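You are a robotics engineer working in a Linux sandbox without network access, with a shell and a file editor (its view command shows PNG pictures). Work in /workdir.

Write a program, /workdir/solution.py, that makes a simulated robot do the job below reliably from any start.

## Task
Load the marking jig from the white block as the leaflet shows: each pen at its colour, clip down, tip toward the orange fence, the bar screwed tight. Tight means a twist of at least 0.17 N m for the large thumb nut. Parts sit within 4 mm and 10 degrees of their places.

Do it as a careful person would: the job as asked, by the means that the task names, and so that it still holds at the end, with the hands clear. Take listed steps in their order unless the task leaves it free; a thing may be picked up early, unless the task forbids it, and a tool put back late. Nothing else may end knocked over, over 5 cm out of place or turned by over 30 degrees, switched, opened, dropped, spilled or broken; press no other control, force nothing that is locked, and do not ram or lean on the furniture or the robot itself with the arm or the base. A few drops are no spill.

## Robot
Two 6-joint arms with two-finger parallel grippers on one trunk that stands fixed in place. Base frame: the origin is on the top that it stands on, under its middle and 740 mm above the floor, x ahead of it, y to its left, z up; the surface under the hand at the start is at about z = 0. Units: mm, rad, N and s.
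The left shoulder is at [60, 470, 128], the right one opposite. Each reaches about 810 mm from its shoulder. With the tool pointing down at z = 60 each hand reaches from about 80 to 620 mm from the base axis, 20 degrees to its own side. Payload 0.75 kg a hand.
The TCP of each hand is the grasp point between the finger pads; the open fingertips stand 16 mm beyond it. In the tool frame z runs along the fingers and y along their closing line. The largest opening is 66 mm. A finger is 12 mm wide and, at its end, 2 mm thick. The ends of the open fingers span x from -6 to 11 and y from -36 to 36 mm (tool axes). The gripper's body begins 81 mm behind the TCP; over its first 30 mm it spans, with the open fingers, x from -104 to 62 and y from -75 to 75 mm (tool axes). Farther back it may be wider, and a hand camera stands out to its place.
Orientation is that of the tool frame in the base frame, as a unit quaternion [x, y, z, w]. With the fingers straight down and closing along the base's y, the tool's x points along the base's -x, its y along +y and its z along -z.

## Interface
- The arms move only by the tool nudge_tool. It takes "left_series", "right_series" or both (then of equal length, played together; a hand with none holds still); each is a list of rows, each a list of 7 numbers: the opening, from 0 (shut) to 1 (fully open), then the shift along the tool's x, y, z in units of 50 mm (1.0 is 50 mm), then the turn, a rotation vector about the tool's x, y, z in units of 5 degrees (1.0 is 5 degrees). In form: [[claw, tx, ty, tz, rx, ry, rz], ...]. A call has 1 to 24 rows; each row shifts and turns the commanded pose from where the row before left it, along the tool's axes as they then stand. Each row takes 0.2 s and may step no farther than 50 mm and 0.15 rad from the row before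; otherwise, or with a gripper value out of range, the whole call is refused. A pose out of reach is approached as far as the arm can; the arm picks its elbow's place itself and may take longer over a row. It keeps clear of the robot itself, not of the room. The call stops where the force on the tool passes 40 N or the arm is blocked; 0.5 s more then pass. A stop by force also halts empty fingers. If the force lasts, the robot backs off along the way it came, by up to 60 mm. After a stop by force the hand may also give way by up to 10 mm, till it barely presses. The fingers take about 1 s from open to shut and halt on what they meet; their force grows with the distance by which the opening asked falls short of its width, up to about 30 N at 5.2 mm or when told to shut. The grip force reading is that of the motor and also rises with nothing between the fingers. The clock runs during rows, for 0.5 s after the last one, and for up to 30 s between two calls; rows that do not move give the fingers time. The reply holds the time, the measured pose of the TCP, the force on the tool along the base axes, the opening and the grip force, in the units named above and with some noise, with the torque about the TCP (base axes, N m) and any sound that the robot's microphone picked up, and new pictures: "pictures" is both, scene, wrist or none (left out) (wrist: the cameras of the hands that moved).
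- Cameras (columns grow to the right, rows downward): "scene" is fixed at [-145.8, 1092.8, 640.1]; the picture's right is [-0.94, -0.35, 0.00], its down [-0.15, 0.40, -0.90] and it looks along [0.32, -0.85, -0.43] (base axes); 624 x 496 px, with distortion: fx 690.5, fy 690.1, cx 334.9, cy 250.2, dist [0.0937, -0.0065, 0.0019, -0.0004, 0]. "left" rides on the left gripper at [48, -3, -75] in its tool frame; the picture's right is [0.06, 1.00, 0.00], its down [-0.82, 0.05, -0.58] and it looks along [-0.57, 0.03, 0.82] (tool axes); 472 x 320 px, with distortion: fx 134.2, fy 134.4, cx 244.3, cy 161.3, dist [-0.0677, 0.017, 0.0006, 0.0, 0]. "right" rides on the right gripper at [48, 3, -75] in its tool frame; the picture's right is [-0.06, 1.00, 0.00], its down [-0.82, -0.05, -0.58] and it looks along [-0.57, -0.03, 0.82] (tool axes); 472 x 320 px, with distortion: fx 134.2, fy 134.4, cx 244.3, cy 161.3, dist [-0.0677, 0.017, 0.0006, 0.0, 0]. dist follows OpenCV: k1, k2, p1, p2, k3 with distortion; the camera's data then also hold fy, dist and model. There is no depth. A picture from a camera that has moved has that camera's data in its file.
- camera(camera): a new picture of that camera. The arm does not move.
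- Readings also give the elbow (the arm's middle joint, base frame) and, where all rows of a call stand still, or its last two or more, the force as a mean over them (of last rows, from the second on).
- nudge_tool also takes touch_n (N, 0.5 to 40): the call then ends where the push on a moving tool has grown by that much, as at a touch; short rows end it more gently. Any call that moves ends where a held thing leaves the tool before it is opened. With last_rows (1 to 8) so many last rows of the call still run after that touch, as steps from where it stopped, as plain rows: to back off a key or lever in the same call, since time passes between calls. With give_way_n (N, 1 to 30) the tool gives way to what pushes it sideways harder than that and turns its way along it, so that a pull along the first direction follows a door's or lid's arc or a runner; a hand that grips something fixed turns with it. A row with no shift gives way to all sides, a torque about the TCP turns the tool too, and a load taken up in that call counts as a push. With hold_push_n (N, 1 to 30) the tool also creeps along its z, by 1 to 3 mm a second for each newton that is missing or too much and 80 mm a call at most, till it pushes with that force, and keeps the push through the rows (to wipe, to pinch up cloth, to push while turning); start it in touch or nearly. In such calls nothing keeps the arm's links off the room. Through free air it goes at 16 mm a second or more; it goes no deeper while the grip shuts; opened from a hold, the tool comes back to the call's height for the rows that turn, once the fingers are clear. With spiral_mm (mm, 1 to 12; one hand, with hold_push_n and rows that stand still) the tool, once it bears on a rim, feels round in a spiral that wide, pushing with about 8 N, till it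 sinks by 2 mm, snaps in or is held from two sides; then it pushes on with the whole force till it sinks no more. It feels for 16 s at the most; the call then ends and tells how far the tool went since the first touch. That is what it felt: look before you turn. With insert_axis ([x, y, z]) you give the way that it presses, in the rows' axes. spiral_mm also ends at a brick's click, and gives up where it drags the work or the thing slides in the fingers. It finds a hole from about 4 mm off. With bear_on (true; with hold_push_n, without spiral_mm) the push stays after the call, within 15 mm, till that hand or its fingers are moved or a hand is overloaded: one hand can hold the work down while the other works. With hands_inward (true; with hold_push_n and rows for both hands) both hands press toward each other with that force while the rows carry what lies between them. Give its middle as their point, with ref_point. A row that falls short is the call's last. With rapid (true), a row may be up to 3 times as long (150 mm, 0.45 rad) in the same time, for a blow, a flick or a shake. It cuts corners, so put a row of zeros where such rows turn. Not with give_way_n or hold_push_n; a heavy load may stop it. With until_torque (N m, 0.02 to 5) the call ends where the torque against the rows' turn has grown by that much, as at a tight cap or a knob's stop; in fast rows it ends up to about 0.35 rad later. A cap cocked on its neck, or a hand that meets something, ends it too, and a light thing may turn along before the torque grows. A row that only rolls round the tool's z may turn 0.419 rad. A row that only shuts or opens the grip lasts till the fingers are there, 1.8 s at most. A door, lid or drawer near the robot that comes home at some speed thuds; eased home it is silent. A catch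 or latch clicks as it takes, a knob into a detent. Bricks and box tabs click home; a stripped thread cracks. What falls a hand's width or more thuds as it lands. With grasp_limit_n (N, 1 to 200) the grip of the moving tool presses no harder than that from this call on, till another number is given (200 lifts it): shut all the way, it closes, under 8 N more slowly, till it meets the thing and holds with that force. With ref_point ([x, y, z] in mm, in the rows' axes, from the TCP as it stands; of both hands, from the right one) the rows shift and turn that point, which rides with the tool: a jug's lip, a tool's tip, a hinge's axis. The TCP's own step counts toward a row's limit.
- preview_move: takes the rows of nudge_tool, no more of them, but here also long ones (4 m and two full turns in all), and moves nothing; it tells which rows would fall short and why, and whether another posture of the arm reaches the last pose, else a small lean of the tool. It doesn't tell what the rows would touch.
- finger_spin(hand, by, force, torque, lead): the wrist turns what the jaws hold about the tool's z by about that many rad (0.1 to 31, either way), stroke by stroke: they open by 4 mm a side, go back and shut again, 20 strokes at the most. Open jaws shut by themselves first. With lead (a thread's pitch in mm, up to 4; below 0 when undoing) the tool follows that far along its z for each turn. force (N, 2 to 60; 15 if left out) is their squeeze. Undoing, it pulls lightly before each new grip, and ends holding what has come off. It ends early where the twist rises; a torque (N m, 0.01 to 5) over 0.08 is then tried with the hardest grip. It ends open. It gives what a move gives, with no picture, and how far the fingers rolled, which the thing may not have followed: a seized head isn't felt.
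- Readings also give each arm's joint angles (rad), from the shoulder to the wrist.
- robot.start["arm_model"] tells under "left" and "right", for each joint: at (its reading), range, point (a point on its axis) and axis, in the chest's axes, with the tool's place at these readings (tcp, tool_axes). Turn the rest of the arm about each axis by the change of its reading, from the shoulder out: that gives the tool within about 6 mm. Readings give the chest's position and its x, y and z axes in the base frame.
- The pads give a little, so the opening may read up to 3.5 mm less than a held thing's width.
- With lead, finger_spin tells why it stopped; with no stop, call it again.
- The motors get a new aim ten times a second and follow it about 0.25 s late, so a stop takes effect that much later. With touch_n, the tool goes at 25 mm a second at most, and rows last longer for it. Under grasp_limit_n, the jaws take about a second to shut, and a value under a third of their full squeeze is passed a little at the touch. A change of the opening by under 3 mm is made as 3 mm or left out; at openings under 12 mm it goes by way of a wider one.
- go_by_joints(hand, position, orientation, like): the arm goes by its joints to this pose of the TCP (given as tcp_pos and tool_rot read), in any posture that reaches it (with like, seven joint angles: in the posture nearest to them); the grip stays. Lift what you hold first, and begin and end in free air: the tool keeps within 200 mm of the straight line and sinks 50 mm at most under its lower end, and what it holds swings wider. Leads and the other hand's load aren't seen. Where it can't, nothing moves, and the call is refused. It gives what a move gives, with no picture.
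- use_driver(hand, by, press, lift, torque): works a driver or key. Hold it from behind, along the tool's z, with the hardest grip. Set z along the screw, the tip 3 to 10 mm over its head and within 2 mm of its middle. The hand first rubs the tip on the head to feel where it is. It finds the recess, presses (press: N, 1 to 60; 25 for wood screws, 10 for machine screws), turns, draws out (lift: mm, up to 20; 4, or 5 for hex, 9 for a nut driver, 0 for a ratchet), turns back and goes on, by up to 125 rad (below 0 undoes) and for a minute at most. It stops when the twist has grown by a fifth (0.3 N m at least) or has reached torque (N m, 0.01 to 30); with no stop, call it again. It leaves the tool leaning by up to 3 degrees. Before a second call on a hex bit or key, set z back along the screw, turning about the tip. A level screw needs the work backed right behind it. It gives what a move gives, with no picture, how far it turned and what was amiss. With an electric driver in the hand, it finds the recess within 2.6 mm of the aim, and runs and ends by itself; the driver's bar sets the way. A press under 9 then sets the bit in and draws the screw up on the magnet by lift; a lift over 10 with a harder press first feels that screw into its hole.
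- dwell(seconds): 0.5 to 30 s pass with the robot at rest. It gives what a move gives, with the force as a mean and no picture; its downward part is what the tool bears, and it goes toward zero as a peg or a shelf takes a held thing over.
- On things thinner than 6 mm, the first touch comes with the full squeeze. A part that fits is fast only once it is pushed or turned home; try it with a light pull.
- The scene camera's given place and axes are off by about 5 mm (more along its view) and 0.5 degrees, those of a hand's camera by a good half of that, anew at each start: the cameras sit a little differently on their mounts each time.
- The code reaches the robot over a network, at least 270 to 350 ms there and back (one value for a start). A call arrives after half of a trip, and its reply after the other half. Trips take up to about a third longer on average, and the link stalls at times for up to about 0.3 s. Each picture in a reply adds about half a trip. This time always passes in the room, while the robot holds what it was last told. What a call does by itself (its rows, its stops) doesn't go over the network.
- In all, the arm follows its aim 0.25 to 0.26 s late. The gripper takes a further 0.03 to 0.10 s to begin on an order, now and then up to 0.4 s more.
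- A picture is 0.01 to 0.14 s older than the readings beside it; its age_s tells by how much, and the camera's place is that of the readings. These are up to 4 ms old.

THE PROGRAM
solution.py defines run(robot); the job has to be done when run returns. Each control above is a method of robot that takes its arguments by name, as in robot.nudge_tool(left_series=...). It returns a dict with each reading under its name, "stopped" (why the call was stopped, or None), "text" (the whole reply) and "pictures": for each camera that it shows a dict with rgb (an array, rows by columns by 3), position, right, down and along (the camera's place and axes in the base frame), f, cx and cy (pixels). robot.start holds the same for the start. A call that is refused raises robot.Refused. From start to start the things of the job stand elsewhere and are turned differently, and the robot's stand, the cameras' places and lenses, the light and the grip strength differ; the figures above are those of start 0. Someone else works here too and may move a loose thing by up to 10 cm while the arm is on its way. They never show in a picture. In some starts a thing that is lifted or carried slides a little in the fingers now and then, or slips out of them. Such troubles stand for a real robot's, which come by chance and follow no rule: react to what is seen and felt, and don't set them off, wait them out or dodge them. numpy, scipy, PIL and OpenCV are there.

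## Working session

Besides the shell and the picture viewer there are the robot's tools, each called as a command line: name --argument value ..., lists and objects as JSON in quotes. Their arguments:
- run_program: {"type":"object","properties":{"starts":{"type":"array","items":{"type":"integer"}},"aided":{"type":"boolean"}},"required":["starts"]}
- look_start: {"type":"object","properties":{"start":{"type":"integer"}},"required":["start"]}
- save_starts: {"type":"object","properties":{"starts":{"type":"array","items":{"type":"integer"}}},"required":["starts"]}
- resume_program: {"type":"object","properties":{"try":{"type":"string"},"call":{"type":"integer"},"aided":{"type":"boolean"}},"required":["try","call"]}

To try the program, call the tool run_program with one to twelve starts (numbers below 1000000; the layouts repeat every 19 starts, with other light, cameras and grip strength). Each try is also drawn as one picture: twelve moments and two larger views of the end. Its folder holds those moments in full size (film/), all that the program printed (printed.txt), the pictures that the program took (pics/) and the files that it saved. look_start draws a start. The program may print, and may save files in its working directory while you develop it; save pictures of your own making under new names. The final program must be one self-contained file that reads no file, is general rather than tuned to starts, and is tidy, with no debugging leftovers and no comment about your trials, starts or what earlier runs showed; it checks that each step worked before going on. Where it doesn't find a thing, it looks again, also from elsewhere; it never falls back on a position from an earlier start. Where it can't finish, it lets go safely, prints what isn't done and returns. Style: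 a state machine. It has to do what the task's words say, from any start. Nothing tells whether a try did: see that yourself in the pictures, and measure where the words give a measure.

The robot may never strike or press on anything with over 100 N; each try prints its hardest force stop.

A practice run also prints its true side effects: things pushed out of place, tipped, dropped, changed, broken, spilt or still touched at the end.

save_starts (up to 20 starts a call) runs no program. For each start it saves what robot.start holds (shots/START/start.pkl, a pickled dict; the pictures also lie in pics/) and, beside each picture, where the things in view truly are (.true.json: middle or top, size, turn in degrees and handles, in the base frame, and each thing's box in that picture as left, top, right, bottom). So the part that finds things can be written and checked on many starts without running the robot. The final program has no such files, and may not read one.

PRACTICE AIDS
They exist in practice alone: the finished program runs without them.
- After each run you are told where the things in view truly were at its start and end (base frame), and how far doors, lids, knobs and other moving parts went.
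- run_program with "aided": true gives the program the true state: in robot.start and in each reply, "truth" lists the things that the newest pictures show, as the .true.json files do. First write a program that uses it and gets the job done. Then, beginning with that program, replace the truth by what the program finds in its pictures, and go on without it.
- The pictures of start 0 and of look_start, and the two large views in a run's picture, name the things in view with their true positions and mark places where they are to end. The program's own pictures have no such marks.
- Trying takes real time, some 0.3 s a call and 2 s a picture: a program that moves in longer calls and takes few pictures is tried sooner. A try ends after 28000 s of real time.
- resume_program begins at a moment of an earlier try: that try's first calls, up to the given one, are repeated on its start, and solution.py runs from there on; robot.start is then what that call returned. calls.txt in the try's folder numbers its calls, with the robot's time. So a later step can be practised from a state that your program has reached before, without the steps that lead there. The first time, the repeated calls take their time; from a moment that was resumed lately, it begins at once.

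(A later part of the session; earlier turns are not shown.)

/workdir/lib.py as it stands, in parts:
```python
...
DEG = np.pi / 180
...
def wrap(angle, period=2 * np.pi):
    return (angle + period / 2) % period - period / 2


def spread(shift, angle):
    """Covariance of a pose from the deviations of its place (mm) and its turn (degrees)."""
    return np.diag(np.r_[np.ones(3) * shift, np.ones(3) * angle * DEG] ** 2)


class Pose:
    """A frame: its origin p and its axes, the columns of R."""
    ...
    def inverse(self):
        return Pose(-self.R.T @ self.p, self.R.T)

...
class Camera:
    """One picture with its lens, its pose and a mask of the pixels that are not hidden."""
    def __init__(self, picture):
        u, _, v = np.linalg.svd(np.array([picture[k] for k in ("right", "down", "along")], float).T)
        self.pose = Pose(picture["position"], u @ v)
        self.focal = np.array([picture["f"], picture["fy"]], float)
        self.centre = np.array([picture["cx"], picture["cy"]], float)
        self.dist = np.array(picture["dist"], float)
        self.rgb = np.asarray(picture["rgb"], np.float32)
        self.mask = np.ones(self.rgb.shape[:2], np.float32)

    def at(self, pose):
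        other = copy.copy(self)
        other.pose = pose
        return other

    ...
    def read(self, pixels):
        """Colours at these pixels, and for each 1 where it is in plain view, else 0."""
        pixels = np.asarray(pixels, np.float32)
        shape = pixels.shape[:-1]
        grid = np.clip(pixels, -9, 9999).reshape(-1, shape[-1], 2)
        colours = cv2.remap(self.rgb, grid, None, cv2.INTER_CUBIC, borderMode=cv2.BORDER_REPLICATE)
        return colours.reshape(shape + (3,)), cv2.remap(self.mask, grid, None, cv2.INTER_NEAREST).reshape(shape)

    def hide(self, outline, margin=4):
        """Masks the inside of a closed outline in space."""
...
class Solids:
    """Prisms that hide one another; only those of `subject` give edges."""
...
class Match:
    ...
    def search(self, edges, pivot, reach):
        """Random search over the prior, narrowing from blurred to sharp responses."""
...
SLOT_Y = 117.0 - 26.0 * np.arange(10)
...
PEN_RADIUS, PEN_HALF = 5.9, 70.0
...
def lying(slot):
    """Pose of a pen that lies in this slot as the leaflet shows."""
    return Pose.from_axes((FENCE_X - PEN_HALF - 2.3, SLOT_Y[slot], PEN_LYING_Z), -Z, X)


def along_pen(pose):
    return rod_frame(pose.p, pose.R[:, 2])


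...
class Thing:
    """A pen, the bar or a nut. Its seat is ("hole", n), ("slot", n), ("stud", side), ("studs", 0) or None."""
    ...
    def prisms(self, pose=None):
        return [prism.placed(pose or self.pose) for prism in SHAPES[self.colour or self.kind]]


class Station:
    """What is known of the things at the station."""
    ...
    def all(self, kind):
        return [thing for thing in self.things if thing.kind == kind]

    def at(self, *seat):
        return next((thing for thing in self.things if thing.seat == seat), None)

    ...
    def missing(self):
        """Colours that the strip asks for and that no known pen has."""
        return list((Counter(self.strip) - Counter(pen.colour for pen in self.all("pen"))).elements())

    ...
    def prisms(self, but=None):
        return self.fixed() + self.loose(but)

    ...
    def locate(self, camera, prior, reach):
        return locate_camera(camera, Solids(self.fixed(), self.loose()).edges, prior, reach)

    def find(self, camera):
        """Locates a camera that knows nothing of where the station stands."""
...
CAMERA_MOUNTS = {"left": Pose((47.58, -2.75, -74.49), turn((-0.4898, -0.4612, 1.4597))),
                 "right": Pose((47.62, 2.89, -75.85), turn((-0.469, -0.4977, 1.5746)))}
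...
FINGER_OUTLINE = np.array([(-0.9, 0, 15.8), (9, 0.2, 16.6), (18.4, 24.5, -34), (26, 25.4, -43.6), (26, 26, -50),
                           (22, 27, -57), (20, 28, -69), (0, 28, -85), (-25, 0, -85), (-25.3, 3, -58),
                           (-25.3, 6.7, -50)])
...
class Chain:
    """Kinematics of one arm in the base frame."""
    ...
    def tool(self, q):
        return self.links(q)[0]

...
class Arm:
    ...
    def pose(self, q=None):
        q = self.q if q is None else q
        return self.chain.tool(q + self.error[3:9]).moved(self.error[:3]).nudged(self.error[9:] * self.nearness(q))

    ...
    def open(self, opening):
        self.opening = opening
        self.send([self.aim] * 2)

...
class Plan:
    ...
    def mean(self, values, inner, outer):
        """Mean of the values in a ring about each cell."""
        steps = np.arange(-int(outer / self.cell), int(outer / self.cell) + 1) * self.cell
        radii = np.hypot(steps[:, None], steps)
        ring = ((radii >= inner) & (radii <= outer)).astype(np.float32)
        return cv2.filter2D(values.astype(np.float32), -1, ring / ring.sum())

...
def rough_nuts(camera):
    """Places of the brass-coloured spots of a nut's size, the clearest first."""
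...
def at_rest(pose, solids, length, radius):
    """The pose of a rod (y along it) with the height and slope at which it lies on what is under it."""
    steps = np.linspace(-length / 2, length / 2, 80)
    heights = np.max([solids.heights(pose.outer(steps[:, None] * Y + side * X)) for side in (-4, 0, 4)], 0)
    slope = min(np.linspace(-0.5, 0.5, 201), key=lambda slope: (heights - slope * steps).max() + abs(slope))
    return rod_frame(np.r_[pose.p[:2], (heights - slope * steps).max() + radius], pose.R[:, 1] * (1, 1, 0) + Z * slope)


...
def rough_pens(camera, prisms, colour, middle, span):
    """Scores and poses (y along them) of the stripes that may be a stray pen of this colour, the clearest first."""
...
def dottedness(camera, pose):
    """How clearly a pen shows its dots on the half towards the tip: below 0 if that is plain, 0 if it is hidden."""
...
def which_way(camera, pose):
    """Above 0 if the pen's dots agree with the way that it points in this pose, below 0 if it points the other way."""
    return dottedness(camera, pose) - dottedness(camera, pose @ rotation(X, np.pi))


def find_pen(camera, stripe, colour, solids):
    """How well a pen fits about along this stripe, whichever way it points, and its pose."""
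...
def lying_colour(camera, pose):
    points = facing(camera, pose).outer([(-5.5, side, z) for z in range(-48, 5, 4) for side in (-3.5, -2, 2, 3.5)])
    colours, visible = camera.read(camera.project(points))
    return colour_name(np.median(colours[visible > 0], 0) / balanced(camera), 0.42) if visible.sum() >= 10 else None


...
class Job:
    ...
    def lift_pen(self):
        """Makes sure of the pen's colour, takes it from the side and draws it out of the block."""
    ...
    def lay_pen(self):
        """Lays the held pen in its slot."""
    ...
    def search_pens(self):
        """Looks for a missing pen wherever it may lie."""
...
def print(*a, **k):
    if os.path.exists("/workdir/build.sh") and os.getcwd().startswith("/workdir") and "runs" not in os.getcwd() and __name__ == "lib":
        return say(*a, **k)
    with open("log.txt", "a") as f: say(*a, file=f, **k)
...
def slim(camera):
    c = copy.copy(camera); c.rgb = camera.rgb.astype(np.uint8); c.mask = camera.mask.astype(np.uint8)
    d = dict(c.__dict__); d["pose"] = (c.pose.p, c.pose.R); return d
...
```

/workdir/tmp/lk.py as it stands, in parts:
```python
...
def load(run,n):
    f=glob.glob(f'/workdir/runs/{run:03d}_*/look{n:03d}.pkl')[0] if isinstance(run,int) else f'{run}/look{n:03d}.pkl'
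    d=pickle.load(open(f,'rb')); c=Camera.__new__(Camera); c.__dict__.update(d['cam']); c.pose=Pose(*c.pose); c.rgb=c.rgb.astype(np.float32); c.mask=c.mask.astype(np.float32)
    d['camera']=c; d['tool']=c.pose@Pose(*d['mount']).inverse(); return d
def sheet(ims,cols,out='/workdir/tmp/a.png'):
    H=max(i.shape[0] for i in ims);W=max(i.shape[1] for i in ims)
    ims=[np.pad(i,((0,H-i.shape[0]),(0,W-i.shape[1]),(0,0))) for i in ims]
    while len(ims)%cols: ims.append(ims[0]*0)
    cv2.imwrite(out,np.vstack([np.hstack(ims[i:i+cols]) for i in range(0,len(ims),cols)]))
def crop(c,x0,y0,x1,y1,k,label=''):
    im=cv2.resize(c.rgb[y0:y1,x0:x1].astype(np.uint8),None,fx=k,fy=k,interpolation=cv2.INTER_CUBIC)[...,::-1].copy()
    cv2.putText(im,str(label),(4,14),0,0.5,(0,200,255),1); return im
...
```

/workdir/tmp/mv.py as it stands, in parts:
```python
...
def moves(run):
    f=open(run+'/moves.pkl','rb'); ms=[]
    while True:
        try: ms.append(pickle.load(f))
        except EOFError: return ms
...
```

View /workdir/start0/pics/000_scene.png

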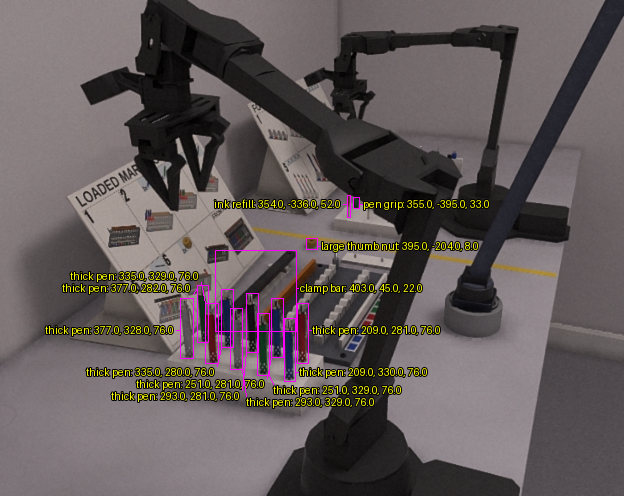

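```bash
cd /workdir && cat > tmp/t24.py <<'EOF'
# all pen candidates in the looks of search_pens, with their features and whether they are true
import sys; sys.path.insert(0,'/workdir/tmp')
from lk import *
import re, lib
lib.print=lambda *a,**k:None
from multiprocessing import Pool
def station(D):
    st=Station(); st.strip=D['strip']; st.things=[Thing(k,Pose(p,R),col,seat) for k,p,R,col,seat in D['things']]; return st
def strays(D,st):
    T=[t for t in D['truth'] if 'pen' in t['name'] and 'thick' in t['name'] and 45<t['tilt']<135]
    return [t for t in T if all(np.linalg.norm(t['centre']-p.pose.p)>5.5 for p in st.all('pen'))]
def job(a):
    d,n=a; D=load(d,n); st=station(D); c=D['camera']; out=[]
    if not D['truth'] or c.pose.p[2]>275: return out
    S=strays(D,st)
    for colour in set(st.missing()):
        for score,stripe in rough_pens(c,st.prisms(),colour,c.pose.p,130):
            sol=Solids(st.prisms()); good,pose=find_pen(c,stripe,colour,sol)
            rest=at_rest(along_pen(pose),sol,116,PEN_RADIUS).p[2]
            dist=min([np.linalg.norm((t['centre']-pose.p)[:2]) for t in S],default=99)
            known=any(np.linalg.norm((p.pose.p-pose.p)[:2])<6 for p in st.all('pen'))
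            out.append((d[-12:],n,colour,lying_colour(c,pose),round(dist),known,round(score,2),round(good,2),round(dottedness(c,pose),2),round(which_way(c,pose),2),round(pose.p[2]-rest,1),pose.p.round().tolist()))
    return out
if __name__=='__main__':
    jobs=[]
    for f in sorted(glob.glob('/workdir/runs/0[34]*/log.txt')):
        txt=open(f).read()
        for m in list(re.finditer(r'== search_pens.*?(?=\n==)',txt,re.S))[:5]:
            jobs+=[(f[:-8],int(x)) for x in re.findall(r'look (\d+) ',m.group(0))]
    print(len(jobs))
    R=sum(Pool(2).map(job,jobs),[]); pickle.dump(R,open('/workdir/tmp/cands.pkl','wb'))
    for r in sorted(R,key=lambda r:(r[2] in('grey','black'),r[4]>9,-r[7])):
        if r[7]>0.45 and not r[5] and r[2]==r[3] or r[4]<10: print(*r)
EOF
timeout 560 python3 tmp/t24.py
```

```text
177
/030_start85 57 red red 1 False 0.69 0.92 0.31 0.43 -0.6 [283.0, 175.0, 14.0]
/030_start88 30 blue blue 2 False 0.27 0.86 0.23 0.39 2.3 [266.0, 97.0, 41.0]
/030_start87 60 green green 0 False 0.79 0.82 0.28 0.44 -2.0 [311.0, -39.0, 28.0]
/030_start88 34 blue blue 2 False 0.26 0.82 0.22 0.37 -0.5 [265.0, 96.0, 38.0]
/030_start84 29 blue blue 1 False 0.81 0.81 0.06 0.14 -0.6 [370.0, 175.0, 13.0]
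036_start110 42 blue blue 1 False 0.88 0.78 0.31 0.42 -1.4 [313.0, 93.0, 30.0]
036_start110 35 blue blue 1 False 0.87 0.77 0.3 0.45 -2.9 [314.0, 93.0, 29.0]
/030_start84 33 blue blue 2 False 0.87 0.76 0.27 0.43 0.1 [370.0, 174.0, 14.0]
/030_start85 52 red red 4 False 0.68 0.76 0.19 0.34 -13.1 [285.0, 177.0, 24.0]
/030_start84 31 blue blue 2 False 0.56 0.72 0.24 0.29 -2.2 [371.0, 175.0, 11.0]
/030_start84 30 blue blue 1 False 0.8 0.68 0.24 0.32 -3.1 [371.0, 176.0, 11.0]
/030_start85 51 red red 4 False 0.72 0.67 0.18 0.32 -3.4 [283.0, 180.0, 34.0]
/030_start85 54 red red 24 False 0.59 0.77 0.05 0.11 -2.3 [303.0, 164.0, 23.0]
/030_start87 95 grey grey 1 False 0.65 0.83 0.22 0.35 -1.2 [309.0, -118.0, 30.0]
/034_start87 18 grey grey 0 False 0.59 0.8 0.26 0.38 -0.5 [308.0, -118.0, 31.0]
/030_start87 96 grey grey 1 False 0.57 0.76 0.21 0.21 -4.1 [309.0, -118.0, 28.0]
/030_start86 89 grey grey 5 False 0.62 0.68 0.05 0.2 3.3 [356.0, -75.0, 40.0]
/033_start86 31 grey grey 3 False 0.52 0.66 0.04 0.17 -7.1 [354.0, -76.0, 29.0]
/030_start86 86 grey grey 2 False 0.26 0.65 0.09 0.23 1.9 [351.0, -75.0, 38.0]
/033_start86 55 grey grey 2 False 0.51 0.65 0.1 0.16 -1.4 [352.0, -76.0, 35.0]
/033_start86 18 grey grey 2 False 0.51 0.63 0.08 0.2 -1.5 [352.0, -76.0, 35.0]
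/033_start86 42 grey grey 2 False 0.52 0.61 0.1 0.19 -0.5 [352.0, -76.0, 36.0]
/030_start86 77 grey grey 3 False 0.66 0.57 0.01 0.15 -4.7 [352.0, -80.0, 32.0]
/030_start86 81 grey grey 3 False 0.57 0.55 0.08 0.25 2.7 [348.0, -75.0, 39.0]
/030_start86 88 grey grey 1 False 0.53 0.54 0.04 0.13 1.0 [352.0, -77.0, 37.0]
040_start142 150 grey grey 425 False 0.22 0.8 -0.13 0.04 -3.5 [445.0, -59.0, 14.0]
040_start142 87 grey grey 377 False 0.66 0.76 -0.16 -0.0 -18.3 [490.0, -6.0, -12.0]
040_start142 165 grey grey 374 False 0.68 0.73 -0.15 0.0 -18.9 [490.0, -3.0, -13.0]
/030_start87 135 grey grey 206 False 0.36 0.71 -0.11 0.06 6.3 [442.0, 44.0, 18.0]
040_start142 152 grey grey 341 False 0.64 0.71 -0.17 -0.02 -6.4 [488.0, 31.0, -0.0]
/034_start87 13 grey grey 401 False 0.23 0.7 -0.15 0.02 1.3 [380.0, 277.0, 55.0]
/030_start86 69 grey grey 250 False 0.23 0.69 -0.16 0.01 6.2 [292.0, 166.0, 12.0]
/030_start87 134 grey grey 213 False 0.36 0.68 -0.14 0.02 -23.3 [447.0, 49.0, 10.0]
040_start142 98 grey grey 344 False 0.76 0.67 -0.17 -0.0 -9.3 [488.0, 28.0, -3.0]
/030_start87 95 grey grey 82 False 0.29 0.66 -0.11 0.02 -2.8 [345.0, -44.0, 36.0]
/030_start87 133 grey grey 82 False 0.38 0.65 -0.1 0.06 -1.6 [345.0, -42.0, 37.0]
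/030_start87 135 grey grey 85 False 0.22 0.65 -0.11 0.05 0.3 [345.0, -38.0, 40.0]
/030_start87 100 grey grey 195 False 0.37 0.64 -0.13 0.05 1.1 [443.0, 23.0, 12.0]
/033_start86 33 grey grey 252 False 0.44 0.63 -0.1 0.04 9.7 [287.0, 166.0, 16.0]
/030_start86 64 grey grey 251 False 0.41 0.62 -0.13 0.02 7.4 [287.0, 166.0, 13.0]
/030_start87 89 grey grey 400 False 0.18 0.62 -0.17 -0.02 -2.2 [369.0, 277.0, 51.0]
/030_start87 100 grey grey 87 False 0.26 0.62 -0.1 0.06 -0.6 [345.0, -40.0, 39.0]
/033_start86 50 grey grey 257 False 0.18 0.62 -0.15 0.01 6.8 [271.0, 167.0, 13.0]
/030_start86 65 grey grey 245 False 0.37 0.61 -0.04 0.13 6.3 [313.0, 165.0, 12.0]
/034_start87 9 grey grey 284 False 0.33 0.61 -0.11 0.05 8.3 [296.0, 166.0, 14.0]
/030_start87 119 grey grey 284 False 0.31 0.6 -0.15 -0.03 9.1 [297.0, 166.0, 15.0]
/034_start87 14 grey grey 279 False 0.19 0.6 -0.12 0.05 3.3 [399.0, 146.0, 21.0]
/030_start87 85 grey grey 285 False 0.36 0.59 -0.04 0.09 10.1 [291.0, 167.0, 16.0]
/030_start87 86 grey grey 287 False 0.45 0.59 -0.1 0.01 9.1 [271.0, 167.0, 15.0]
/033_start86 23 grey grey 257 False 0.29 0.59 -0.12 -0.01 8.6 [269.0, 166.0, 14.0]
/033_start86 50 grey grey 360 False 0.2 0.59 -0.14 0.03 3.2 [378.0, 282.0, 57.0]
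/034_start87 10 grey grey 285 False 0.43 0.59 -0.14 -0.04 7.7 [284.0, 166.0, 14.0]
/034_start87 18 grey grey 60 False 0.25 0.59 -0.13 0.03 2.5 [343.0, -70.0, 40.0]
/030_start86 68 grey grey 355 False 0.24 0.58 -0.11 0.03 -2.4 [367.0, 277.0, 51.0]
/030_start86 89 grey grey 116 False 0.4 0.58 0.03 0.18 -6.9 [237.0, -61.0, 28.0]
/030_start86 96 grey grey 86 False 0.25 0.58 -0.15 -0.02 13.6 [271.0, -47.0, 52.0]
/030_start87 120 grey grey 288 False 0.43 0.58 -0.07 0.06 9.8 [266.0, 167.0, 16.0]
/033_start86 13 grey grey 256 False 0.19 0.58 -0.13 0.03 9.0 [277.0, 168.0, 15.0]
/033_start86 13 grey grey 355 False 0.19 0.58 -0.14 0.01 0.1 [361.0, 278.0, 54.0]
/033_start86 18 grey grey 56 False 0.2 0.58 -0.1 0.06 -2.9 [407.0, -76.0, 3.0]
/033_start86 22 grey grey 251 False 0.43 0.58 -0.09 0.09 8.7 [289.0, 166.0, 15.0]
/033_start86 37 grey grey 355 False 0.21 0.58 -0.08 0.06 -1.1 [362.0, 277.0, 52.0]
/033_start86 46 grey grey 252 False 0.39 0.58 -0.11 0.01 9.3 [287.0, 166.0, 15.0]
/034_start87 14 grey grey 285 False 0.19 0.58 -0.1 0.05 6.6 [289.0, 167.0, 13.0]
040_start142 87 grey grey 320 False 0.38 0.58 -0.15 0.01 0.7 [487.0, 51.0, 7.0]
/030_start87 98 grey grey 243 False 0.31 0.57 -0.12 0.06 -5.5 [445.0, 82.0, 13.0]
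/030_start87 100 grey grey 252 False 0.34 0.57 -0.02 0.08 -24.6 [285.0, 133.0, 10.0]
/033_start86 9 grey grey 250 False 0.4 0.57 -0.09 0.08 9.1 [291.0, 166.0, 15.0]
/034_start87 10 grey grey 452 False 0.2 0.57 -0.18 -0.01 -10.4 [391.0, 327.0, 22.0]
040_start142 115 grey grey 444 False 0.23 0.57 -0.12 0.05 1.4 [344.0, -70.0, 41.0]
/030_start86 86 grey grey 10 False 0.44 0.56 -0.14 0.0 -5.1 [343.0, -83.0, 35.0]
/030_start86 89 grey grey 121 False 0.39 0.56 -0.04 0.09 -0.1 [319.0, -194.0, 6.0]
/033_start86 34 grey grey 250 False 0.33 0.56 -0.09 0.04 21.8 [312.0, 170.0, 28.0]
/033_start86 38 grey grey 253 False 0.19 0.56 -0.09 0.07 7.2 [283.0, 167.0, 13.0]
040_start142 151 grey grey 21 False 0.33 0.56 -0.07 0.1 -25.2 [419.0, 347.0, 5.0]
/030_start86 77 grey grey 222 False 0.26 0.55 -0.1 0.07 0.7 [286.0, 136.0, 18.0]
/030_start86 94 grey grey 10 False 0.24 0.55 -0.09 0.05 -13.4 [350.0, -87.0, 23.0]
/030_start87 135 grey grey 257 False 0.31 0.55 -0.09 0.07 -23.8 [287.0, 138.0, 5.0]
/033_start86 47 grey grey 246 False 0.31 0.55 -0.13 0.03 5.2 [305.0, 165.0, 11.0]
/030_start86 77 grey grey 158 False 0.23 0.54 -0.15 -0.0 -5.7 [425.0, 62.0, 15.0]
/030_start87 98 grey grey 330 False 0.34 0.54 -0.13 0.05 -46.6 [303.0, 212.0, 7.0]
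040_start142 98 grey grey 272 False 0.2 0.53 -0.17 -0.02 -8.7 [489.0, 101.0, -3.0]
040_start142 165 grey grey 236 False 0.42 0.53 -0.16 -0.0 -1.1 [494.0, 140.0, 5.0]
/030_start86 71 grey grey 331 False 0.25 0.52 -0.16 0.01 -0.7 [466.0, 233.0, 5.0]
/030_start86 73 grey grey 170 False 0.31 0.52 -0.13 -0.04 2.0 [512.0, -22.0, 8.0]
/033_start86 10 grey grey 254 False 0.28 0.52 -0.05 0.09 7.4 [276.0, 166.0, 13.0]
/030_start86 78 grey grey 220 False 0.27 0.51 -0.11 0.04 -23.4 [286.0, 133.0, 12.0]
/030_start87 125 grey grey 283 False 0.22 0.51 -0.13 0.0 4.3 [326.0, 166.0, 10.0]
/033_start86 14 grey grey 245 False 0.19 0.51 -0.17 -0.01 -16.9 [387.0, 165.0, 30.0]
/030_start87 130 grey grey 172 False 0.24 0.5 -0.1 0.06 6.2 [408.0, 27.0, 12.0]
/033_start86 34 grey grey 388 False 0.21 0.5 -0.17 -0.01 -3.8 [383.0, 310.0, 42.0]
/030_start86 81 grey grey 17 False 0.25 0.49 -0.12 0.05 -20.3 [339.0, -89.0, 16.0]
/030_start87 133 grey grey 67 False 0.28 0.49 -0.12 0.03 1.6 [280.0, -59.0, 41.0]
/033_start86 49 grey grey 181 False 0.22 0.49 -0.14 0.01 10.3 [405.0, 96.0, 16.0]
/030_start86 78 grey grey 171 False 0.35 0.48 -0.12 0.04 -4.2 [426.0, 77.0, 13.0]
040_start142 150 grey grey 534 False 0.2 0.48 -0.1 0.08 -2.4 [285.0, -148.0, 28.0]
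/030_start86 94 grey grey 235 False 0.28 0.47 -0.15 0.01 -3.1 [508.0, 98.0, 12.0]
/030_start86 97 grey grey 248 False 0.26 0.47 -0.1 0.01 7.0 [283.0, 162.0, 25.0]
/030_start87 122 grey grey 240 False 0.2 0.47 -0.1 0.06 2.7 [404.0, 106.0, 9.0]
/030_start86 79 grey grey 294 False 0.19 0.46 -0.09 0.06 -44.6 [292.0, 211.0, 9.0]
/030_start87 96 grey grey 78 False 0.22 0.46 -0.14 -0.14 4.2 [285.0, -192.0, 10.0]
/033_start86 16 grey grey 361 False 0.19 0.46 -0.16 0.02 -1.3 [466.0, 265.0, 5.0]
```

```bash
cd /workdir && cat > tmp/t25.py <<'EOF'
# survey pictures of a final-build run, located offline
import sys,json; sys.path.insert(0,'/workdir/tmp')
from lk import *
def cam(f,width=66):
    j=json.load(open(f[:-4]+'.json')); j['rgb']=cv2.imread(f)[...,::-1]; c=Camera(j); P=c.pose
    side='left' if 'left' in f else 'right'
    c=c.at(CAMERA_MOUNTS[side])
    for s in (1,-1): c.hide((FINGER_OUTLINE + Y * width / 2) * (1, s, 1), 5)
    c.hide([(0, -90, -69), (0, 90, -69), (0, 90, -110), (0, -90, -110)])
    return c.at(P)
if __name__=='__main__':
    d='/workdir/runs/039_start142'; st=Station()
    fs=sorted(glob.glob(d+'/pics/*[tt].png'),key=lambda f:int(f.split('/')[-1].split('_')[0]))
    out=[]
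    for f in fs:
        n=int(f.split('/')[-1].split('_')[0]); p=json.load(open(f[:-4]+'.json'))['position']
        if n>403 and (p[2]>300 or p[1]<-240):
            c=cam(f); c,m=st.find(c) if p[2]>300 else st.locate(c,spread(8,3),24)
            print(n,f[-9:-4],np.round(p),c.pose.p.round(),round(m.good,2),[q[:2].round().tolist() for q in rough_nuts(c)]); out.append((n,c))
    pickle.dump([(n,slim(c)) for n,c in out],open('/workdir/tmp/c142.pkl','wb'))
    sheet([crop(c,0,0,472,320,0.95,n) for n,c in out[:12]],3)
EOF
python3 tmp/t25.py
```

```text
445 right [ 499. -299.  180.] [ 500. -300.  179.] 0.88 [[572.0, -299.0]]
453 right [ 505. -310.  175.] [ 505. -311.  173.] 0.93 []
461 right [ 493. -317.  200.] [ 493. -317.  200.] 0.0 [[565.0, -296.0]]
470 right [ 486. -327.  207.] [ 486. -327.  207.] 0.0 []
478 right [ 449. -294.  178.] [ 449. -291.  179.] 0.82 [[564.0, -299.0]]
486 right [ 139. -291.  181.] [ 141. -291.  182.] 0.95 [[137.0, -294.0], [562.0, -300.0], [279.0, -299.0], [306.0, -299.0], [540.0, -300.0]]
489 right [  88. -291.  137.] [  86. -296.  135.] 0.84 [[119.0, -130.0], [538.0, -299.0], [181.0, -299.0], [204.0, -299.0], [562.0, -299.0], [226.0, -299.0]]
575 right [ 404. -170.  336.] [ 407. -170.  334.] 0.49 [[341.0, -138.0]]
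578 right [ 131. -179.  340.] [ 132. -178.  340.] 0.7 [[380.0, -142.0], [548.0, -296.0], [442.0, -295.0], [522.0, -295.0], [466.0, -295.0], [490.0, -295.0], [568.0, -295.0], [183.0, -251.0], [414.0, -295.0]]
583 _left [136. 101. 337.] [134. 102. 344.] 0.7 [[183.0, -248.0]]
586 _left [357. 113. 328.] [355. 116. 331.] 0.49 [[346.0, -193.0]]
591 right [ 185. -250.  179.] [ 185. -250.  178.] 0.88 [[183.0, -250.0], [560.0, -296.0], [390.0, -296.0], [426.0, -296.0], [358.0, -296.0], [450.0, -296.0], [472.0, -296.0], [538.0, -296.0]]
594 right [ 140. -250.  136.] [ 140. -252.  134.] 0.73 [[184.0, -251.0], [564.0, -296.0], [539.0, -296.0], [274.0, -295.0], [298.0, -295.0], [339.0, -295.0], [367.0, -295.0], [252.0, -294.0]]
598 right [ 139. -246.   94.] [ 141. -248.   90.] 0.48 [[185.0, -251.0], [522.0, -293.0], [546.0, -293.0], [566.0, -293.0], [321.0, -293.0]]
```

View /workdir/tmp/a.png

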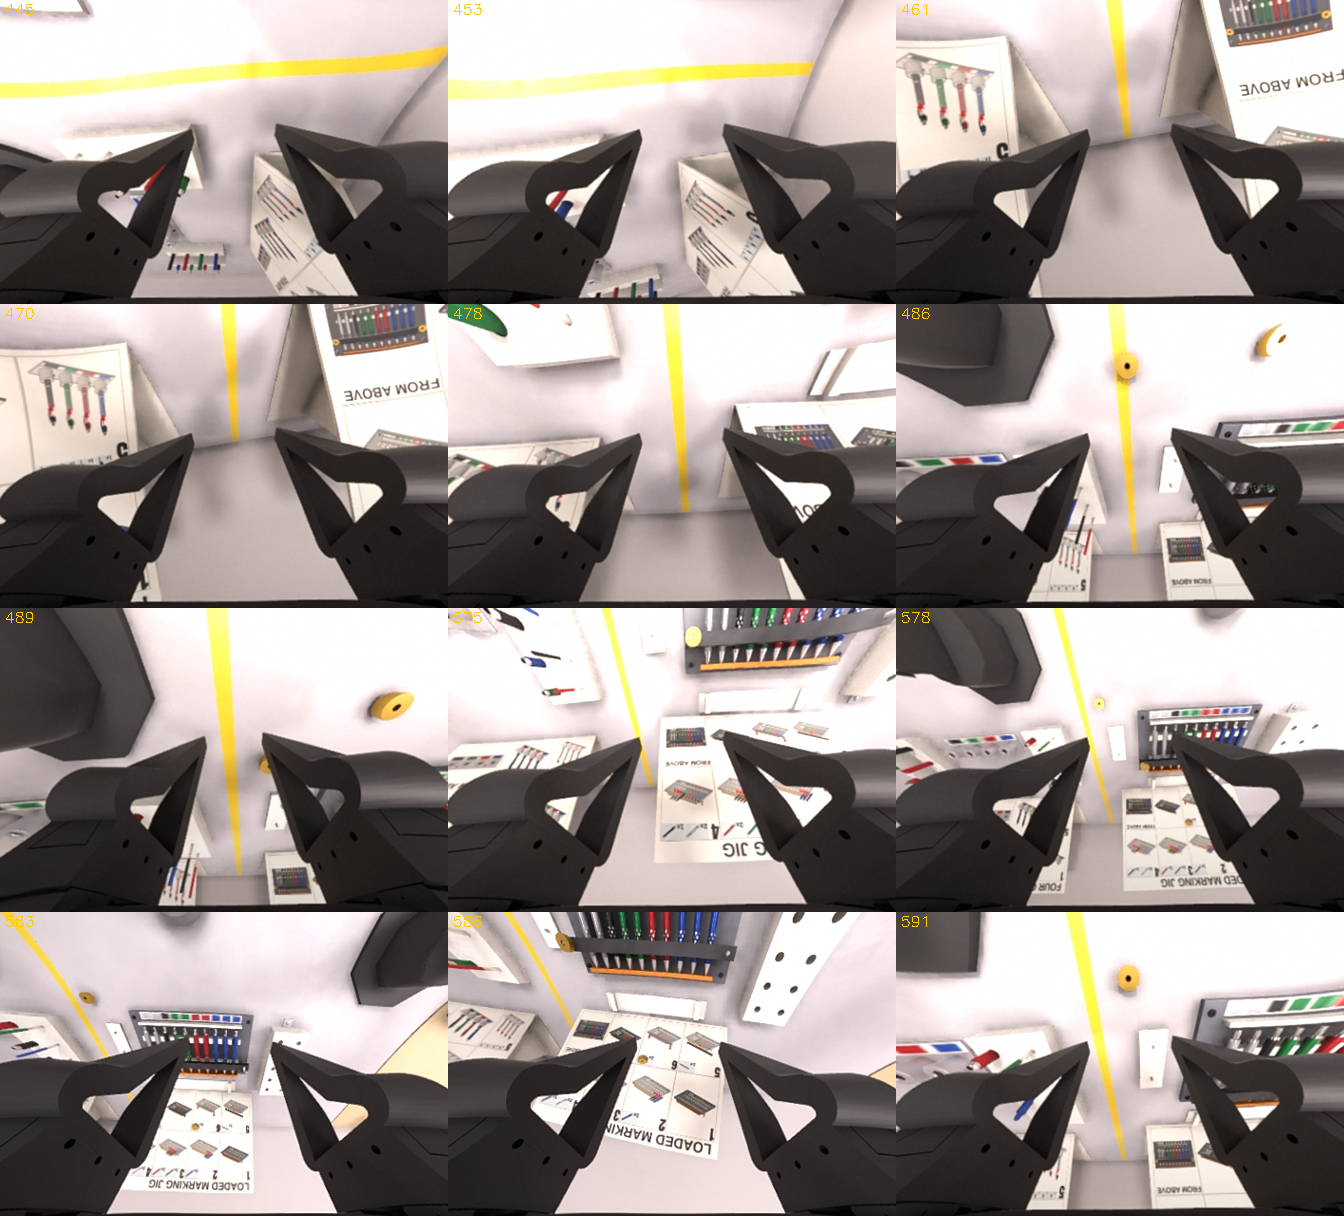

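```bash
cd /workdir && for r in 035 036 037 038 039; do for d in runs/${r}_start*; do f=$d/log.txt; [ -f $f ] || f=$d/printed.txt; l=$(grep -v "^ \|^look\|^==\|jig is loaded" $f | cut -c1-70 | sed 's/stopped in row [0-9]* (\(.*\) hand): /\1 /' | tr '\n' ';' | cut -c1-330); [ -n "$l" ] && echo "${d: -12} $l"; done; done; cat src/x12.py src/x13.py
```

```text
035_start101 lift_nut: the right fingers shut to 0.0 mm instead of 23.3;recover: the right hand finds no clear way to [ 250. -350.  300.];lift_nut: the right fingers shut to 0.0 mm instead of 23.3;recover: the right hand finds no clear way to [ 250. -350.  300.];lift_nut: the right fingers shut to 0.0 mm instead of 23.3;recover: the right ha
/035_start91 set_nut: the nut has slid in the fingers;
/035_start92 lift_nut: the nut is no longer there;
/035_start95 lift_nut: the nut is no longer there;
/035_start97 lay_pen: the pen does not lie right in slot 2;set_nut: the nut has slid in the fingers;
/035_start98 lay_pen: the pen does not lie right in slot 4;lift_nut: the nut is no longer there;
036_start101 lift_nut: the nut is no longer there;
036_start106 lift_nut: the nut is no longer there;
036_start108 lift_nut: the nut is no longer there;survey: nothing new was found on the table;survey: nothing new was found on the table;survey: nothing new was found on the table;survey: nothing new was found on the table;survey: nothing new was found on the table;survey: nothing new was found on the table;survey: nothing new was found on th
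036_start110 lay_pen: the pen does not lie right in slot 2;lift_stray: the place of the blue pen is not clear;lift_stray: the place of the blue pen is not clear;turn_pen: the left fingers shut to 0.0 mm instead of 10.5;turn_pen: the left fingers shut to 0.6 mm instead of 10.5;chest position: [0.2, -0.1, 128.2];chest axes: [[1.0, 0.0, 0.0], [
036_start112 set_nut: the nut has slid in the fingers;
037_start110 lift_nut: the nut is no longer there;
037_start118 set_nut: the nut has slid in the fingers;
037_start119 set_nut: the nut has slid in the fingers;
037_start122 lift_nut: the nut is no longer there;
038_start124 drag_bar: the bar had to be dragged clear;drag_bar: the bar had to be dragged clear;
038_start125 set_nut: the nut has slid in the fingers;
039_start139 lift_nut: the nut is no longer there;lift_nut: the right hand fell short of its aim;lift_nut: right the held thing left the tool;;the nut has slipped out of the right hand;
039_start142 lift_nut: the nut is not where it was seen;lift_nut: the nut is not where it was seen;lift_nut: no grip for the nut at [ 567. -303.   13.];lift_nut: the nut is not where it was seen;lift_nut: the nut is not where it was seen;lift_nut: the nut is no longer there;
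039_start143 drag_bar: the bar had to be dragged clear;lift_bar: the right fingers shut to 0.0 mm instead of 19.5;drag_bar: the bar had to be dragged clear;drag_bar: the bar had to be dragged clear;put_bar_aside: right the held thing left the ;the bar has slipped out of the right hand;
039_start145 set_nut: right the held thing left the tool; ;the nut has slipped out of the right hand;lift_nut: right the force on the tool passed ;lift_nut: the nut is not where it was seen;set_nut: left the held thing left the tool; t;the nut has slipped out of the left hand;lift_nut: the nut stands on its head;
039_start147 lift_nut: the nut is no longer there;

import random
CHANCE = dict(pen=0.0, bar=1.0, nut=1.0)
SPAN = dict(pen=(3, 40), bar=(8, 30), nut=(6, 24))
STOP_AT = "reach_for_bar"
_take, _nudge = Arm.take, Arm.nudge
DICE = random.Random(0)
LAST = [False]
LEFT = dict(pen=0, bar=0, nut=0)
def take(self, thing, held):
    stray = thing.kind == "pen" and not thing.seat
    _take(self, thing, held)
    self.drop_in = None
    if not stray and LEFT[thing.kind] > 0 and DICE.random() < CHANCE[thing.kind]:
        self.drop_in = DICE.randint(*SPAN[thing.kind])
    if not stray: LAST[0] = False
def nudge(self, rows, aim, **options):
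    if self.load and getattr(self, "drop_in", None) is not None:
        if len(rows) > self.drop_in:
            k, self.drop_in = self.drop_in, None
            LEFT[self.load.kind] -= 1
            rows = rows[:k] + [[0.1 + self.width / 66, 0, 0, 0, 0, 0, 0]] * 2 + [[0.0] * 7] * 2
            self.note(self.call("nudge_tool", **{self.side + "_series": rows}))
            where = self.pose() @ self.held
            self.wake()
            raise Trouble(f"TEST DROP {self.load.colour or self.load.kind} row {k} at {where.p.round()} {where.R[:, 2]} w {self.width}")
        self.drop_in -= len(rows)
    return _nudge(self, rows, aim, **options)
Arm.take, Arm.nudge = take, nudge
_wake_up = Job.wake_up
def wake_up(self):
    DICE.seed(int(np.asarray(self.robot.start["pictures"]["left"]["rgb"]).sum()))
    return _wake_up(self)
Job.wake_up = wake_up
if STOP_AT:
    def finish_early(self): print("early finish")
    setattr(Job, STOP_AT, finish_early)

_wake_up2 = Job.wake_up
def wake_up(self):
    self.robot.start.setdefault("pictures", {})
    for arm in self.arms.values():
        arm.open(66)
        self.robot.start["pictures"][arm.side] = self.robot.camera(camera=arm.side)["pictures"][arm.side]
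    state = _wake_up2(self)
    self.station.things = [Thing("pen", lying(s), None, ("slot", s)) for s in range(10)]
    return state
Job.wake_up = wake_up
def read_block(self):
    for pen in self.station.all("pen"): pen.colour = self.station.strip[pen.seat[1]]
    return self.decide
Job.read_block = read_block
```

```bash
cd /workdir && for d in 035_start97 035_start98 036_start110; do echo == $d; grep -B22 -m1 "does not lie right" runs/$d/log.txt | grep -v "^==" | cut -c1-150 | tail -19; done; diff old/src_036/f_job.py src/f_job.py | sed -n '/def lay_pen/,+12p' | head -30
```

```text
== 035_start97
look 18 left t=143 n=756 good=0.91 tool [-0.   0.   0.3] [-0.1  0.1  0.1] 
   seat 2 [ 2.01 -0.13  1.64 -0.   -0.24 -0.17] 0.78 blue blue
look 19 left t=153 n=288 good=0.89 tool [ 0.6 -0.4 -1.6] [-0.2  0.5  0.1] 
   top 3 200 0.55 0.04 [ -0.25   0.   134.  ] 0.99
look 20 left t=176 n=283 good=0.89 tool [1.1 0.5 0.4] [-0.   0.1 -0.1] 
   top 3 92 0.61 0.02 [  1.75   1.5  134.  ] 0.99
look 21 left t=184 n=157 good=0.89 tool [-0.3 -1.2 -0.4] [-0.1  0.2 -0.1] 
look 22 left t=189 n=119 good=0.84 tool [ 0.3  0.2 -0.2] [-0.  -0.  -0.1] 
look 23 left t=204 n=638 good=0.89 tool [-0.8 -0.8 -0.1] [0.  0.  0.1] HELD pen [-1.27 -1.13  1.56] tilt 90 yaw -90.0
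   hold [0.05 0.   0.53] 0.8 0.72
look 24 left t=207 n=595 good=0.91 tool [-0.2 -0.5 -0.1] [ 0. -0. -0.] HELD pen [-0.75 -1.41  2.6 ] tilt 90 yaw -90.0
   hold [ 0.09 -0.    0.39] 0.6 0.84
look 25 left t=215 n=690 good=0.90 tool [ 0.3 -0.1  0.6] [-0.1  0.  -0. ] 
   seat 1 [ 1.52 -1.36  2.88 -0.01  0.3   2.96] 0.75 blue blue
look 26 left t=219 n=691 good=0.89 tool [-0.2  0.   0.2] [-0.1  0.1  0. ] 
   seat 1 [ 1.71 -1.68  3.05 -0.01  0.41  2.3 ] 0.79 blue blue
look 27 left t=222 n=686 good=0.89 tool [-0.1  0.2 -0.4] [-0.  -0.   0.1] 
   seat 1 [ 1.77 -1.67  2.59 -0.01  0.53  2.64] 0.78 blue blue
lay_pen: the pen does not lie right in slot 2
== 035_start98
look 40 left t=353 n=753 good=0.86 tool [-0.  -0.   0.2] [-0.   0.1  0.1] 
   seat 4 [ 1.85 -0.23  0.97 -0.    0.01  0.33] 0.74 red red
look 41 left t=363 n=509 good=0.85 tool [0.4 0.4 0.6] [ 0.1 -0.1  0.1] 
   top 0 175 0.56 0.04 [  0.25   0.5  134.  ] 0.98
look 42 left t=386 n=514 good=0.87 tool [ 0.2 -0.1  0.2] [-0.1 -0.  -0. ] 
   top 0 69 0.53 0.04 [ -0.25   0.25 134.  ] 0.98
look 43 left t=393 n=159 good=0.62 tool [-0.2 -0.5 -0.2] [0.1 0.1 0.1] 
look 44 left t=397 n=133 good=0.65 tool [ 2.  -0.2  0.1] [0.2 0.1 0.2] 
look 45 left t=410 n=668 good=0.86 tool [-0.8  0.2 -0.4] [-0.   0.1 -0.1] HELD pen [-2.3   1.1   2.23] tilt 89 yaw 88.0
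   hold [ 0.21 -0.    0.89] -0.7 0.77
look 46 left t=413 n=679 good=0.84 tool [-0.1 -0.  -0.3] [ 0.1 -0.1 -0. ] HELD pen [-0.9   1.11  2.8 ] tilt 90 yaw 90.0
   hold [-0.43 -0.    0.64] 0.9 0.75
look 47 left t=420 n=722 good=0.86 tool [0.2 0.1 0.7] [-0.1  0.1  0.1] 
   seat 3 [ 1.58  1.92  2.62  0.04  1.97 -2.27] 0.79 red red
look 48 left t=423 n=731 good=0.87 tool [-0.1 -0.4  0.3] [-0.1 -0.  -0. ] 
   seat 3 [ 1.71  1.82  2.41  0.04  2.1  -2.24] 0.81 red red
look 49 left t=426 n=722 good=0.87 tool [-0.1  0.3 -0.8] [ 0.1  0.1 -0.1] 
   seat 3 [ 1.78  1.68  2.5   0.04  2.06 -2.2 ] 0.78 red red
lay_pen: the pen does not lie right in slot 4
== 036_start110
look 20 left t=182 n=282 good=0.88 tool [-0.  -0.1  0.5] [-0.  -0.1 -0. ] 
look 21 left t=184 n=260 good=0.89 tool [ 0.3 -0.   0.2] [-0. -0. -0.] 
   top 3 79 0.38 0.07 [  3.   4. 134.] 0.99
look 22 left t=191 n=147 good=0.86 tool [-0.2 -0.  -0.7] [0.3 0.  0. ] 
look 23 left t=196 n=119 good=0.87 tool [0.1 0.1 0.2] [ 0.3 -0.1 -0.2] 
look 24 left t=209 n=690 good=0.84 tool [-1.4  0.3 -0.8] [ 0.2  0.1 -0.1] HELD pen [-2.71  0.54  3.39] tilt 92 yaw 94.0
   hold [ 0.36 -0.    1.79] 0.7 0.7
      settle [ 0.5 -1.9  0.9] -> [ 0.4 -1.9  2.5] [-0.1 -0.  -0.4]
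      settle [ 0.4 -1.9  2.5] -> [ 1.4  0.9 -1.5] [0.5 0.1 0.1]
      settle [ 1.4  0.9 -1.5] -> [-0.  -0.1  0.3] [ 0.2  0.1 -0.1]
look 25 left t=216 n=691 good=0.86 tool [ 0.1 -0.4  0.3] [-0.2  0.   0.2] HELD pen [-1.13  1.07  1.8 ] tilt 91 yaw 93.0
   hold [-0.46 -0.   -0.27] 1.2 0.8
look 26 left t=222 n=735 good=0.85 tool [-0.2  0.1  0.2] [ 0.1  0.1 -0. ] 
   seat 1 [ 0.95  1.69  2.56  0.    1.23 -2.02] 0.68 blue blue
look 27 left t=225 n=737 good=0.86 tool [ 0.2 -0.4  0.3] [-0.1  0.  -0. ] 
   seat 1 [ 0.53  1.73  2.38  0.    0.61 -2.24] 0.72 blue blue
look 28 left t=228 n=734 good=0.84 tool [-0.3  0.2 -0.4] [0.1 0.  0. ] 
   seat 1 [ 0.77  1.63  2.43  0.    0.94 -2.2 ] 0.74 blue blue
lay_pen: the pen does not lie right in slot 2
```

```bash
cd /workdir && cat > tmp/t26.py <<'EOF'
# roll of the pen in the fingers, by the truth at the grasp
import sys; sys.path.insert(0,'/workdir/tmp')
from lk import *
import re
rows=[]
for f in sorted(glob.glob('/workdir/runs/0[34]*/log.txt')):
    txt=open(f).read(); d=f[:-8]
    if int(d.split('/')[-1][:3])<33: continue
    for m in re.finditer(r'== lift_pen[^\n]* (\d)\n(.*?)\n== lay_pen(.*?)(?=\n==)',txt,re.S):
        if '==' in m[2]: continue
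        a=re.findall(r'look (\d+) ',m[2]); b=re.findall(r'look (\d+) [^\n]*HELD',m[3])
        if not a or not b: continue
        A0,A,B=load(d,int(a[0])),load(d,int(a[-1])),load(d,int(b[-1]))
        if not A['truth']: continue
        bel=A['tool']@Pose(B['held'][1],B['held'][2])
        t,t0=[min([t for t in D['truth'] if 'pen' in t['name']],key=lambda t:np.linalg.norm(t['centre']-bel.p)) for D in (A,A0)]
        e=wrap(t['yaw']*DEG-np.arctan2(bel.R[1,0],bel.R[0,0]),np.pi)/DEG
        belB=B['tool']@Pose(B['held'][1],B['held'][2]); roll=np.degrees(np.arctan2(belB.R[1,0],-belB.R[2,0]))
        s=re.search(r'seat \d \[(.*?)\]',m[3]); seat=[float(v) for v in s[1].split()] if s else [0]*6
        rows.append((e,t['yaw']-t0['yaw'],roll,belB.p[1]-SLOT_Y[int(m[1])],np.degrees(belB.R[1,2]),seat[1],seat[5]))
        if 'not lie right' in m[3] or abs(e)>9: print(d[-12:],m[1],np.round(rows[-1],1),'BAD' if 'not lie right' in m[3] else '')
R=np.array(rows); print(len(R),R.mean(0),R.std(0)); print(np.histogram(R[:,0],np.arange(-15,16,2)))
EOF
python3 tmp/t26.py
```

```text
035_start101 3 [ 9.4  0.   0.3  0.6  0.2  0.4 -0.3] 
/035_start97 1 [ 0.   0.  -0.   0.1  0.2 -1.4  3. ] BAD
/035_start98 3 [-0.3  0.   0.1  0.1  0.1  1.9 -2.3] BAD
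036_start110 1 [ 1.   0.  -0.4 -0.3  0.3  1.7 -2. ] BAD
040_start142 9 [-2.  -1.  -0.  -0.6  0.1  1.6  2. ] BAD
522 [-0.13  0.06  0.03  0.33  0.12  0.09  0.03] [2.67 1.14 0.25 0.71 0.15 0.31 0.33]
(array([  0,   0,   0,   0,  32,  33, 111, 201,  91,  31,  21,   1,   1,   0,   0]), array([-15, -13, -11,  -9,  -7,  -5,  -3,  -1,   1,   3,   5,   7,   9,  11,  13,  15]))
```

```bash
cd /workdir && cat > tmp/t27.py <<'EOF'
# where the pen is when the fingers open, by the readings since the last look
import sys; sys.path.insert(0,'/workdir/tmp')
from lk import *
import re
rows=[]; ch=Chain('left')
for f in sorted(glob.glob('/workdir/runs/0[34]*/log.txt')):
    txt=open(f).read(); d=f[:-8]
    if int(d.split('/')[-1][:3])<33: continue
    M=[]; g=open(d+'/moves.pkl','rb')
    while True:
        try: M.append(pickle.load(g))
        except EOFError: break
    for m in re.finditer(r'== lay_pen[^\n]* (\d)\n(.*?)(?=\n==)',txt,re.S):
        b=re.findall(r'look (\d+) left t=(\d+)[^\n]*HELD',m[2]); s=re.search(r'seat \d \[(.*?)\]',m[2])
        if not b or not s: continue
        B=load(d,int(b[-1][0])); t=float(b[-1][1]); slot=int(m[1])
        k=next(i for i,x in enumerate(M) if x['t']>t+0.6 and x['side']=='left' and x['w']>14)
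        held=Pose(B['held'][1],B['held'][2])
        def at(q): 
            p=B['tool']@ch.tool(B['q']).inverse()@ch.tool(q)@held; return p
        p0,p1,p2,p3=at(M[k-2]['q']),at(M[k-1]['q']),at(M[k]['q']),at(M[k+1]['q'])
        L=lying(slot).p; seat=[float(v) for v in s[1].split()]
        rows.append((slot,*(p1.p-L),np.degrees(p1.R[1,2]),np.degrees(p1.R[2,2]),*(p2.p-L),p0.p[1]-L[1],p3.p[1]-L[1],M[k-1]['F'][2]))
        if 'not lie right' in m[2]: print(d[-12:],np.round(rows[-1],1),seat[1],seat[5])
R=np.array(rows); print(len(R))
for s in range(10): r=R[R[:,0]==s]; print(r.mean(0).round(1),r.std(0).round(1))
print(np.histogram(abs(R[:,2]),np.arange(0,4,.4)))
EOF
python3 tmp/t27.py
```

```text
/035_start97 [ 1.   1.  -3.1  4.2  0.3  0.6 -0.2 -1.1 -0.7  0.1  1.9 11.9] -1.36 2.96
/035_start98 [ 3.   1.1  0.4  4.6 -0.2  0.6  1.4  0.8  4.5  0.1  1.1 10.3] 1.92 -2.27
036_start110 [ 1.   1.7  1.4  4.1 -0.6  0.6  0.5  1.7 -2.5 -0.3  2.  11.4] 1.69 -2.02
040_start142 [ 9.   1.6 -0.1  6.2 -0.   0.5  1.   1.3 -3.5 -0.6  1.5  6.5] 1.64 2.02
522
[ 0.   0.5 -0.1  1.4  0.   0.2  0.2  0.1  0.2  0.4  0.4  5.7] [0.  0.8 0.6 0.8 0.2 0.1 1.  0.7 1.1 0.6 1.5 1.8]
[ 1.   0.6 -0.   1.9  0.1  0.2  0.3  0.3  0.4  0.3  0.6  6.7] [0.  0.7 0.7 0.8 0.2 0.2 0.7 0.8 1.3 0.6 1.3 2. ]
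[ 2.   0.6 -0.1  1.8  0.   0.2  0.3  0.3 -0.4  0.3  0.2  7.3] [0.  0.7 0.5 0.6 0.2 0.2 0.9 0.8 1.6 0.7 1.2 2.1]
[3.  0.5 0.  1.7 0.1 0.2 0.4 0.2 0.2 0.4 0.4 6.5] [0.  0.6 0.6 0.9 0.2 0.1 0.8 0.8 1.4 0.5 1.3 2.3]
[ 4.   0.4 -0.2  2.   0.1  0.2  0.1  0.3 -0.4  0.6  0.6  6.7] [0.  0.7 0.7 0.9 0.1 0.2 0.9 0.8 1.7 0.5 1.2 2.1]
[ 5.   0.4 -0.2  2.   0.   0.2  0.2  0.1 -0.3  0.2  0.5  6.5] [0.  0.8 0.5 1.  0.1 0.2 0.9 0.6 1.9 0.7 1.3 1.9]
[ 6.   0.4 -0.2  2.  -0.   0.3  0.   0.3 -1.2  0.3  0.6  7.5] [0.  1.  0.6 0.9 0.2 0.1 1.2 0.9 2.3 0.8 1.4 2.4]
[ 7.   0.4 -0.2  1.6  0.   0.2  0.2  0.2 -0.8  0.3  0.6  6. ] [0.  0.9 0.6 0.8 0.2 0.2 1.1 0.8 1.9 0.7 1.4 1.8]
[ 8.   0.3 -0.2  1.9  0.   0.3 -0.   0.3 -1.1  0.2  0.5  7.9] [0.  1.  0.6 1.  0.1 0.2 1.1 1.1 3.  0.7 1.5 3. ]
[ 9.   0.5 -0.1  3.   0.2  0.3  0.3  0.4 -0.5  0.1  0.5  7.9] [0.  1.  0.5 1.2 0.2 0.2 1.2 0.9 3.2 0.7 1.2 3.1]
(array([235, 201,  67,  12,   3,   1,   2,   1,   0]), array([0. , 0.4, 0.8, 1.2, 1.6, 2. , 2.4, 2.8, 3.2, 3.6]))
```

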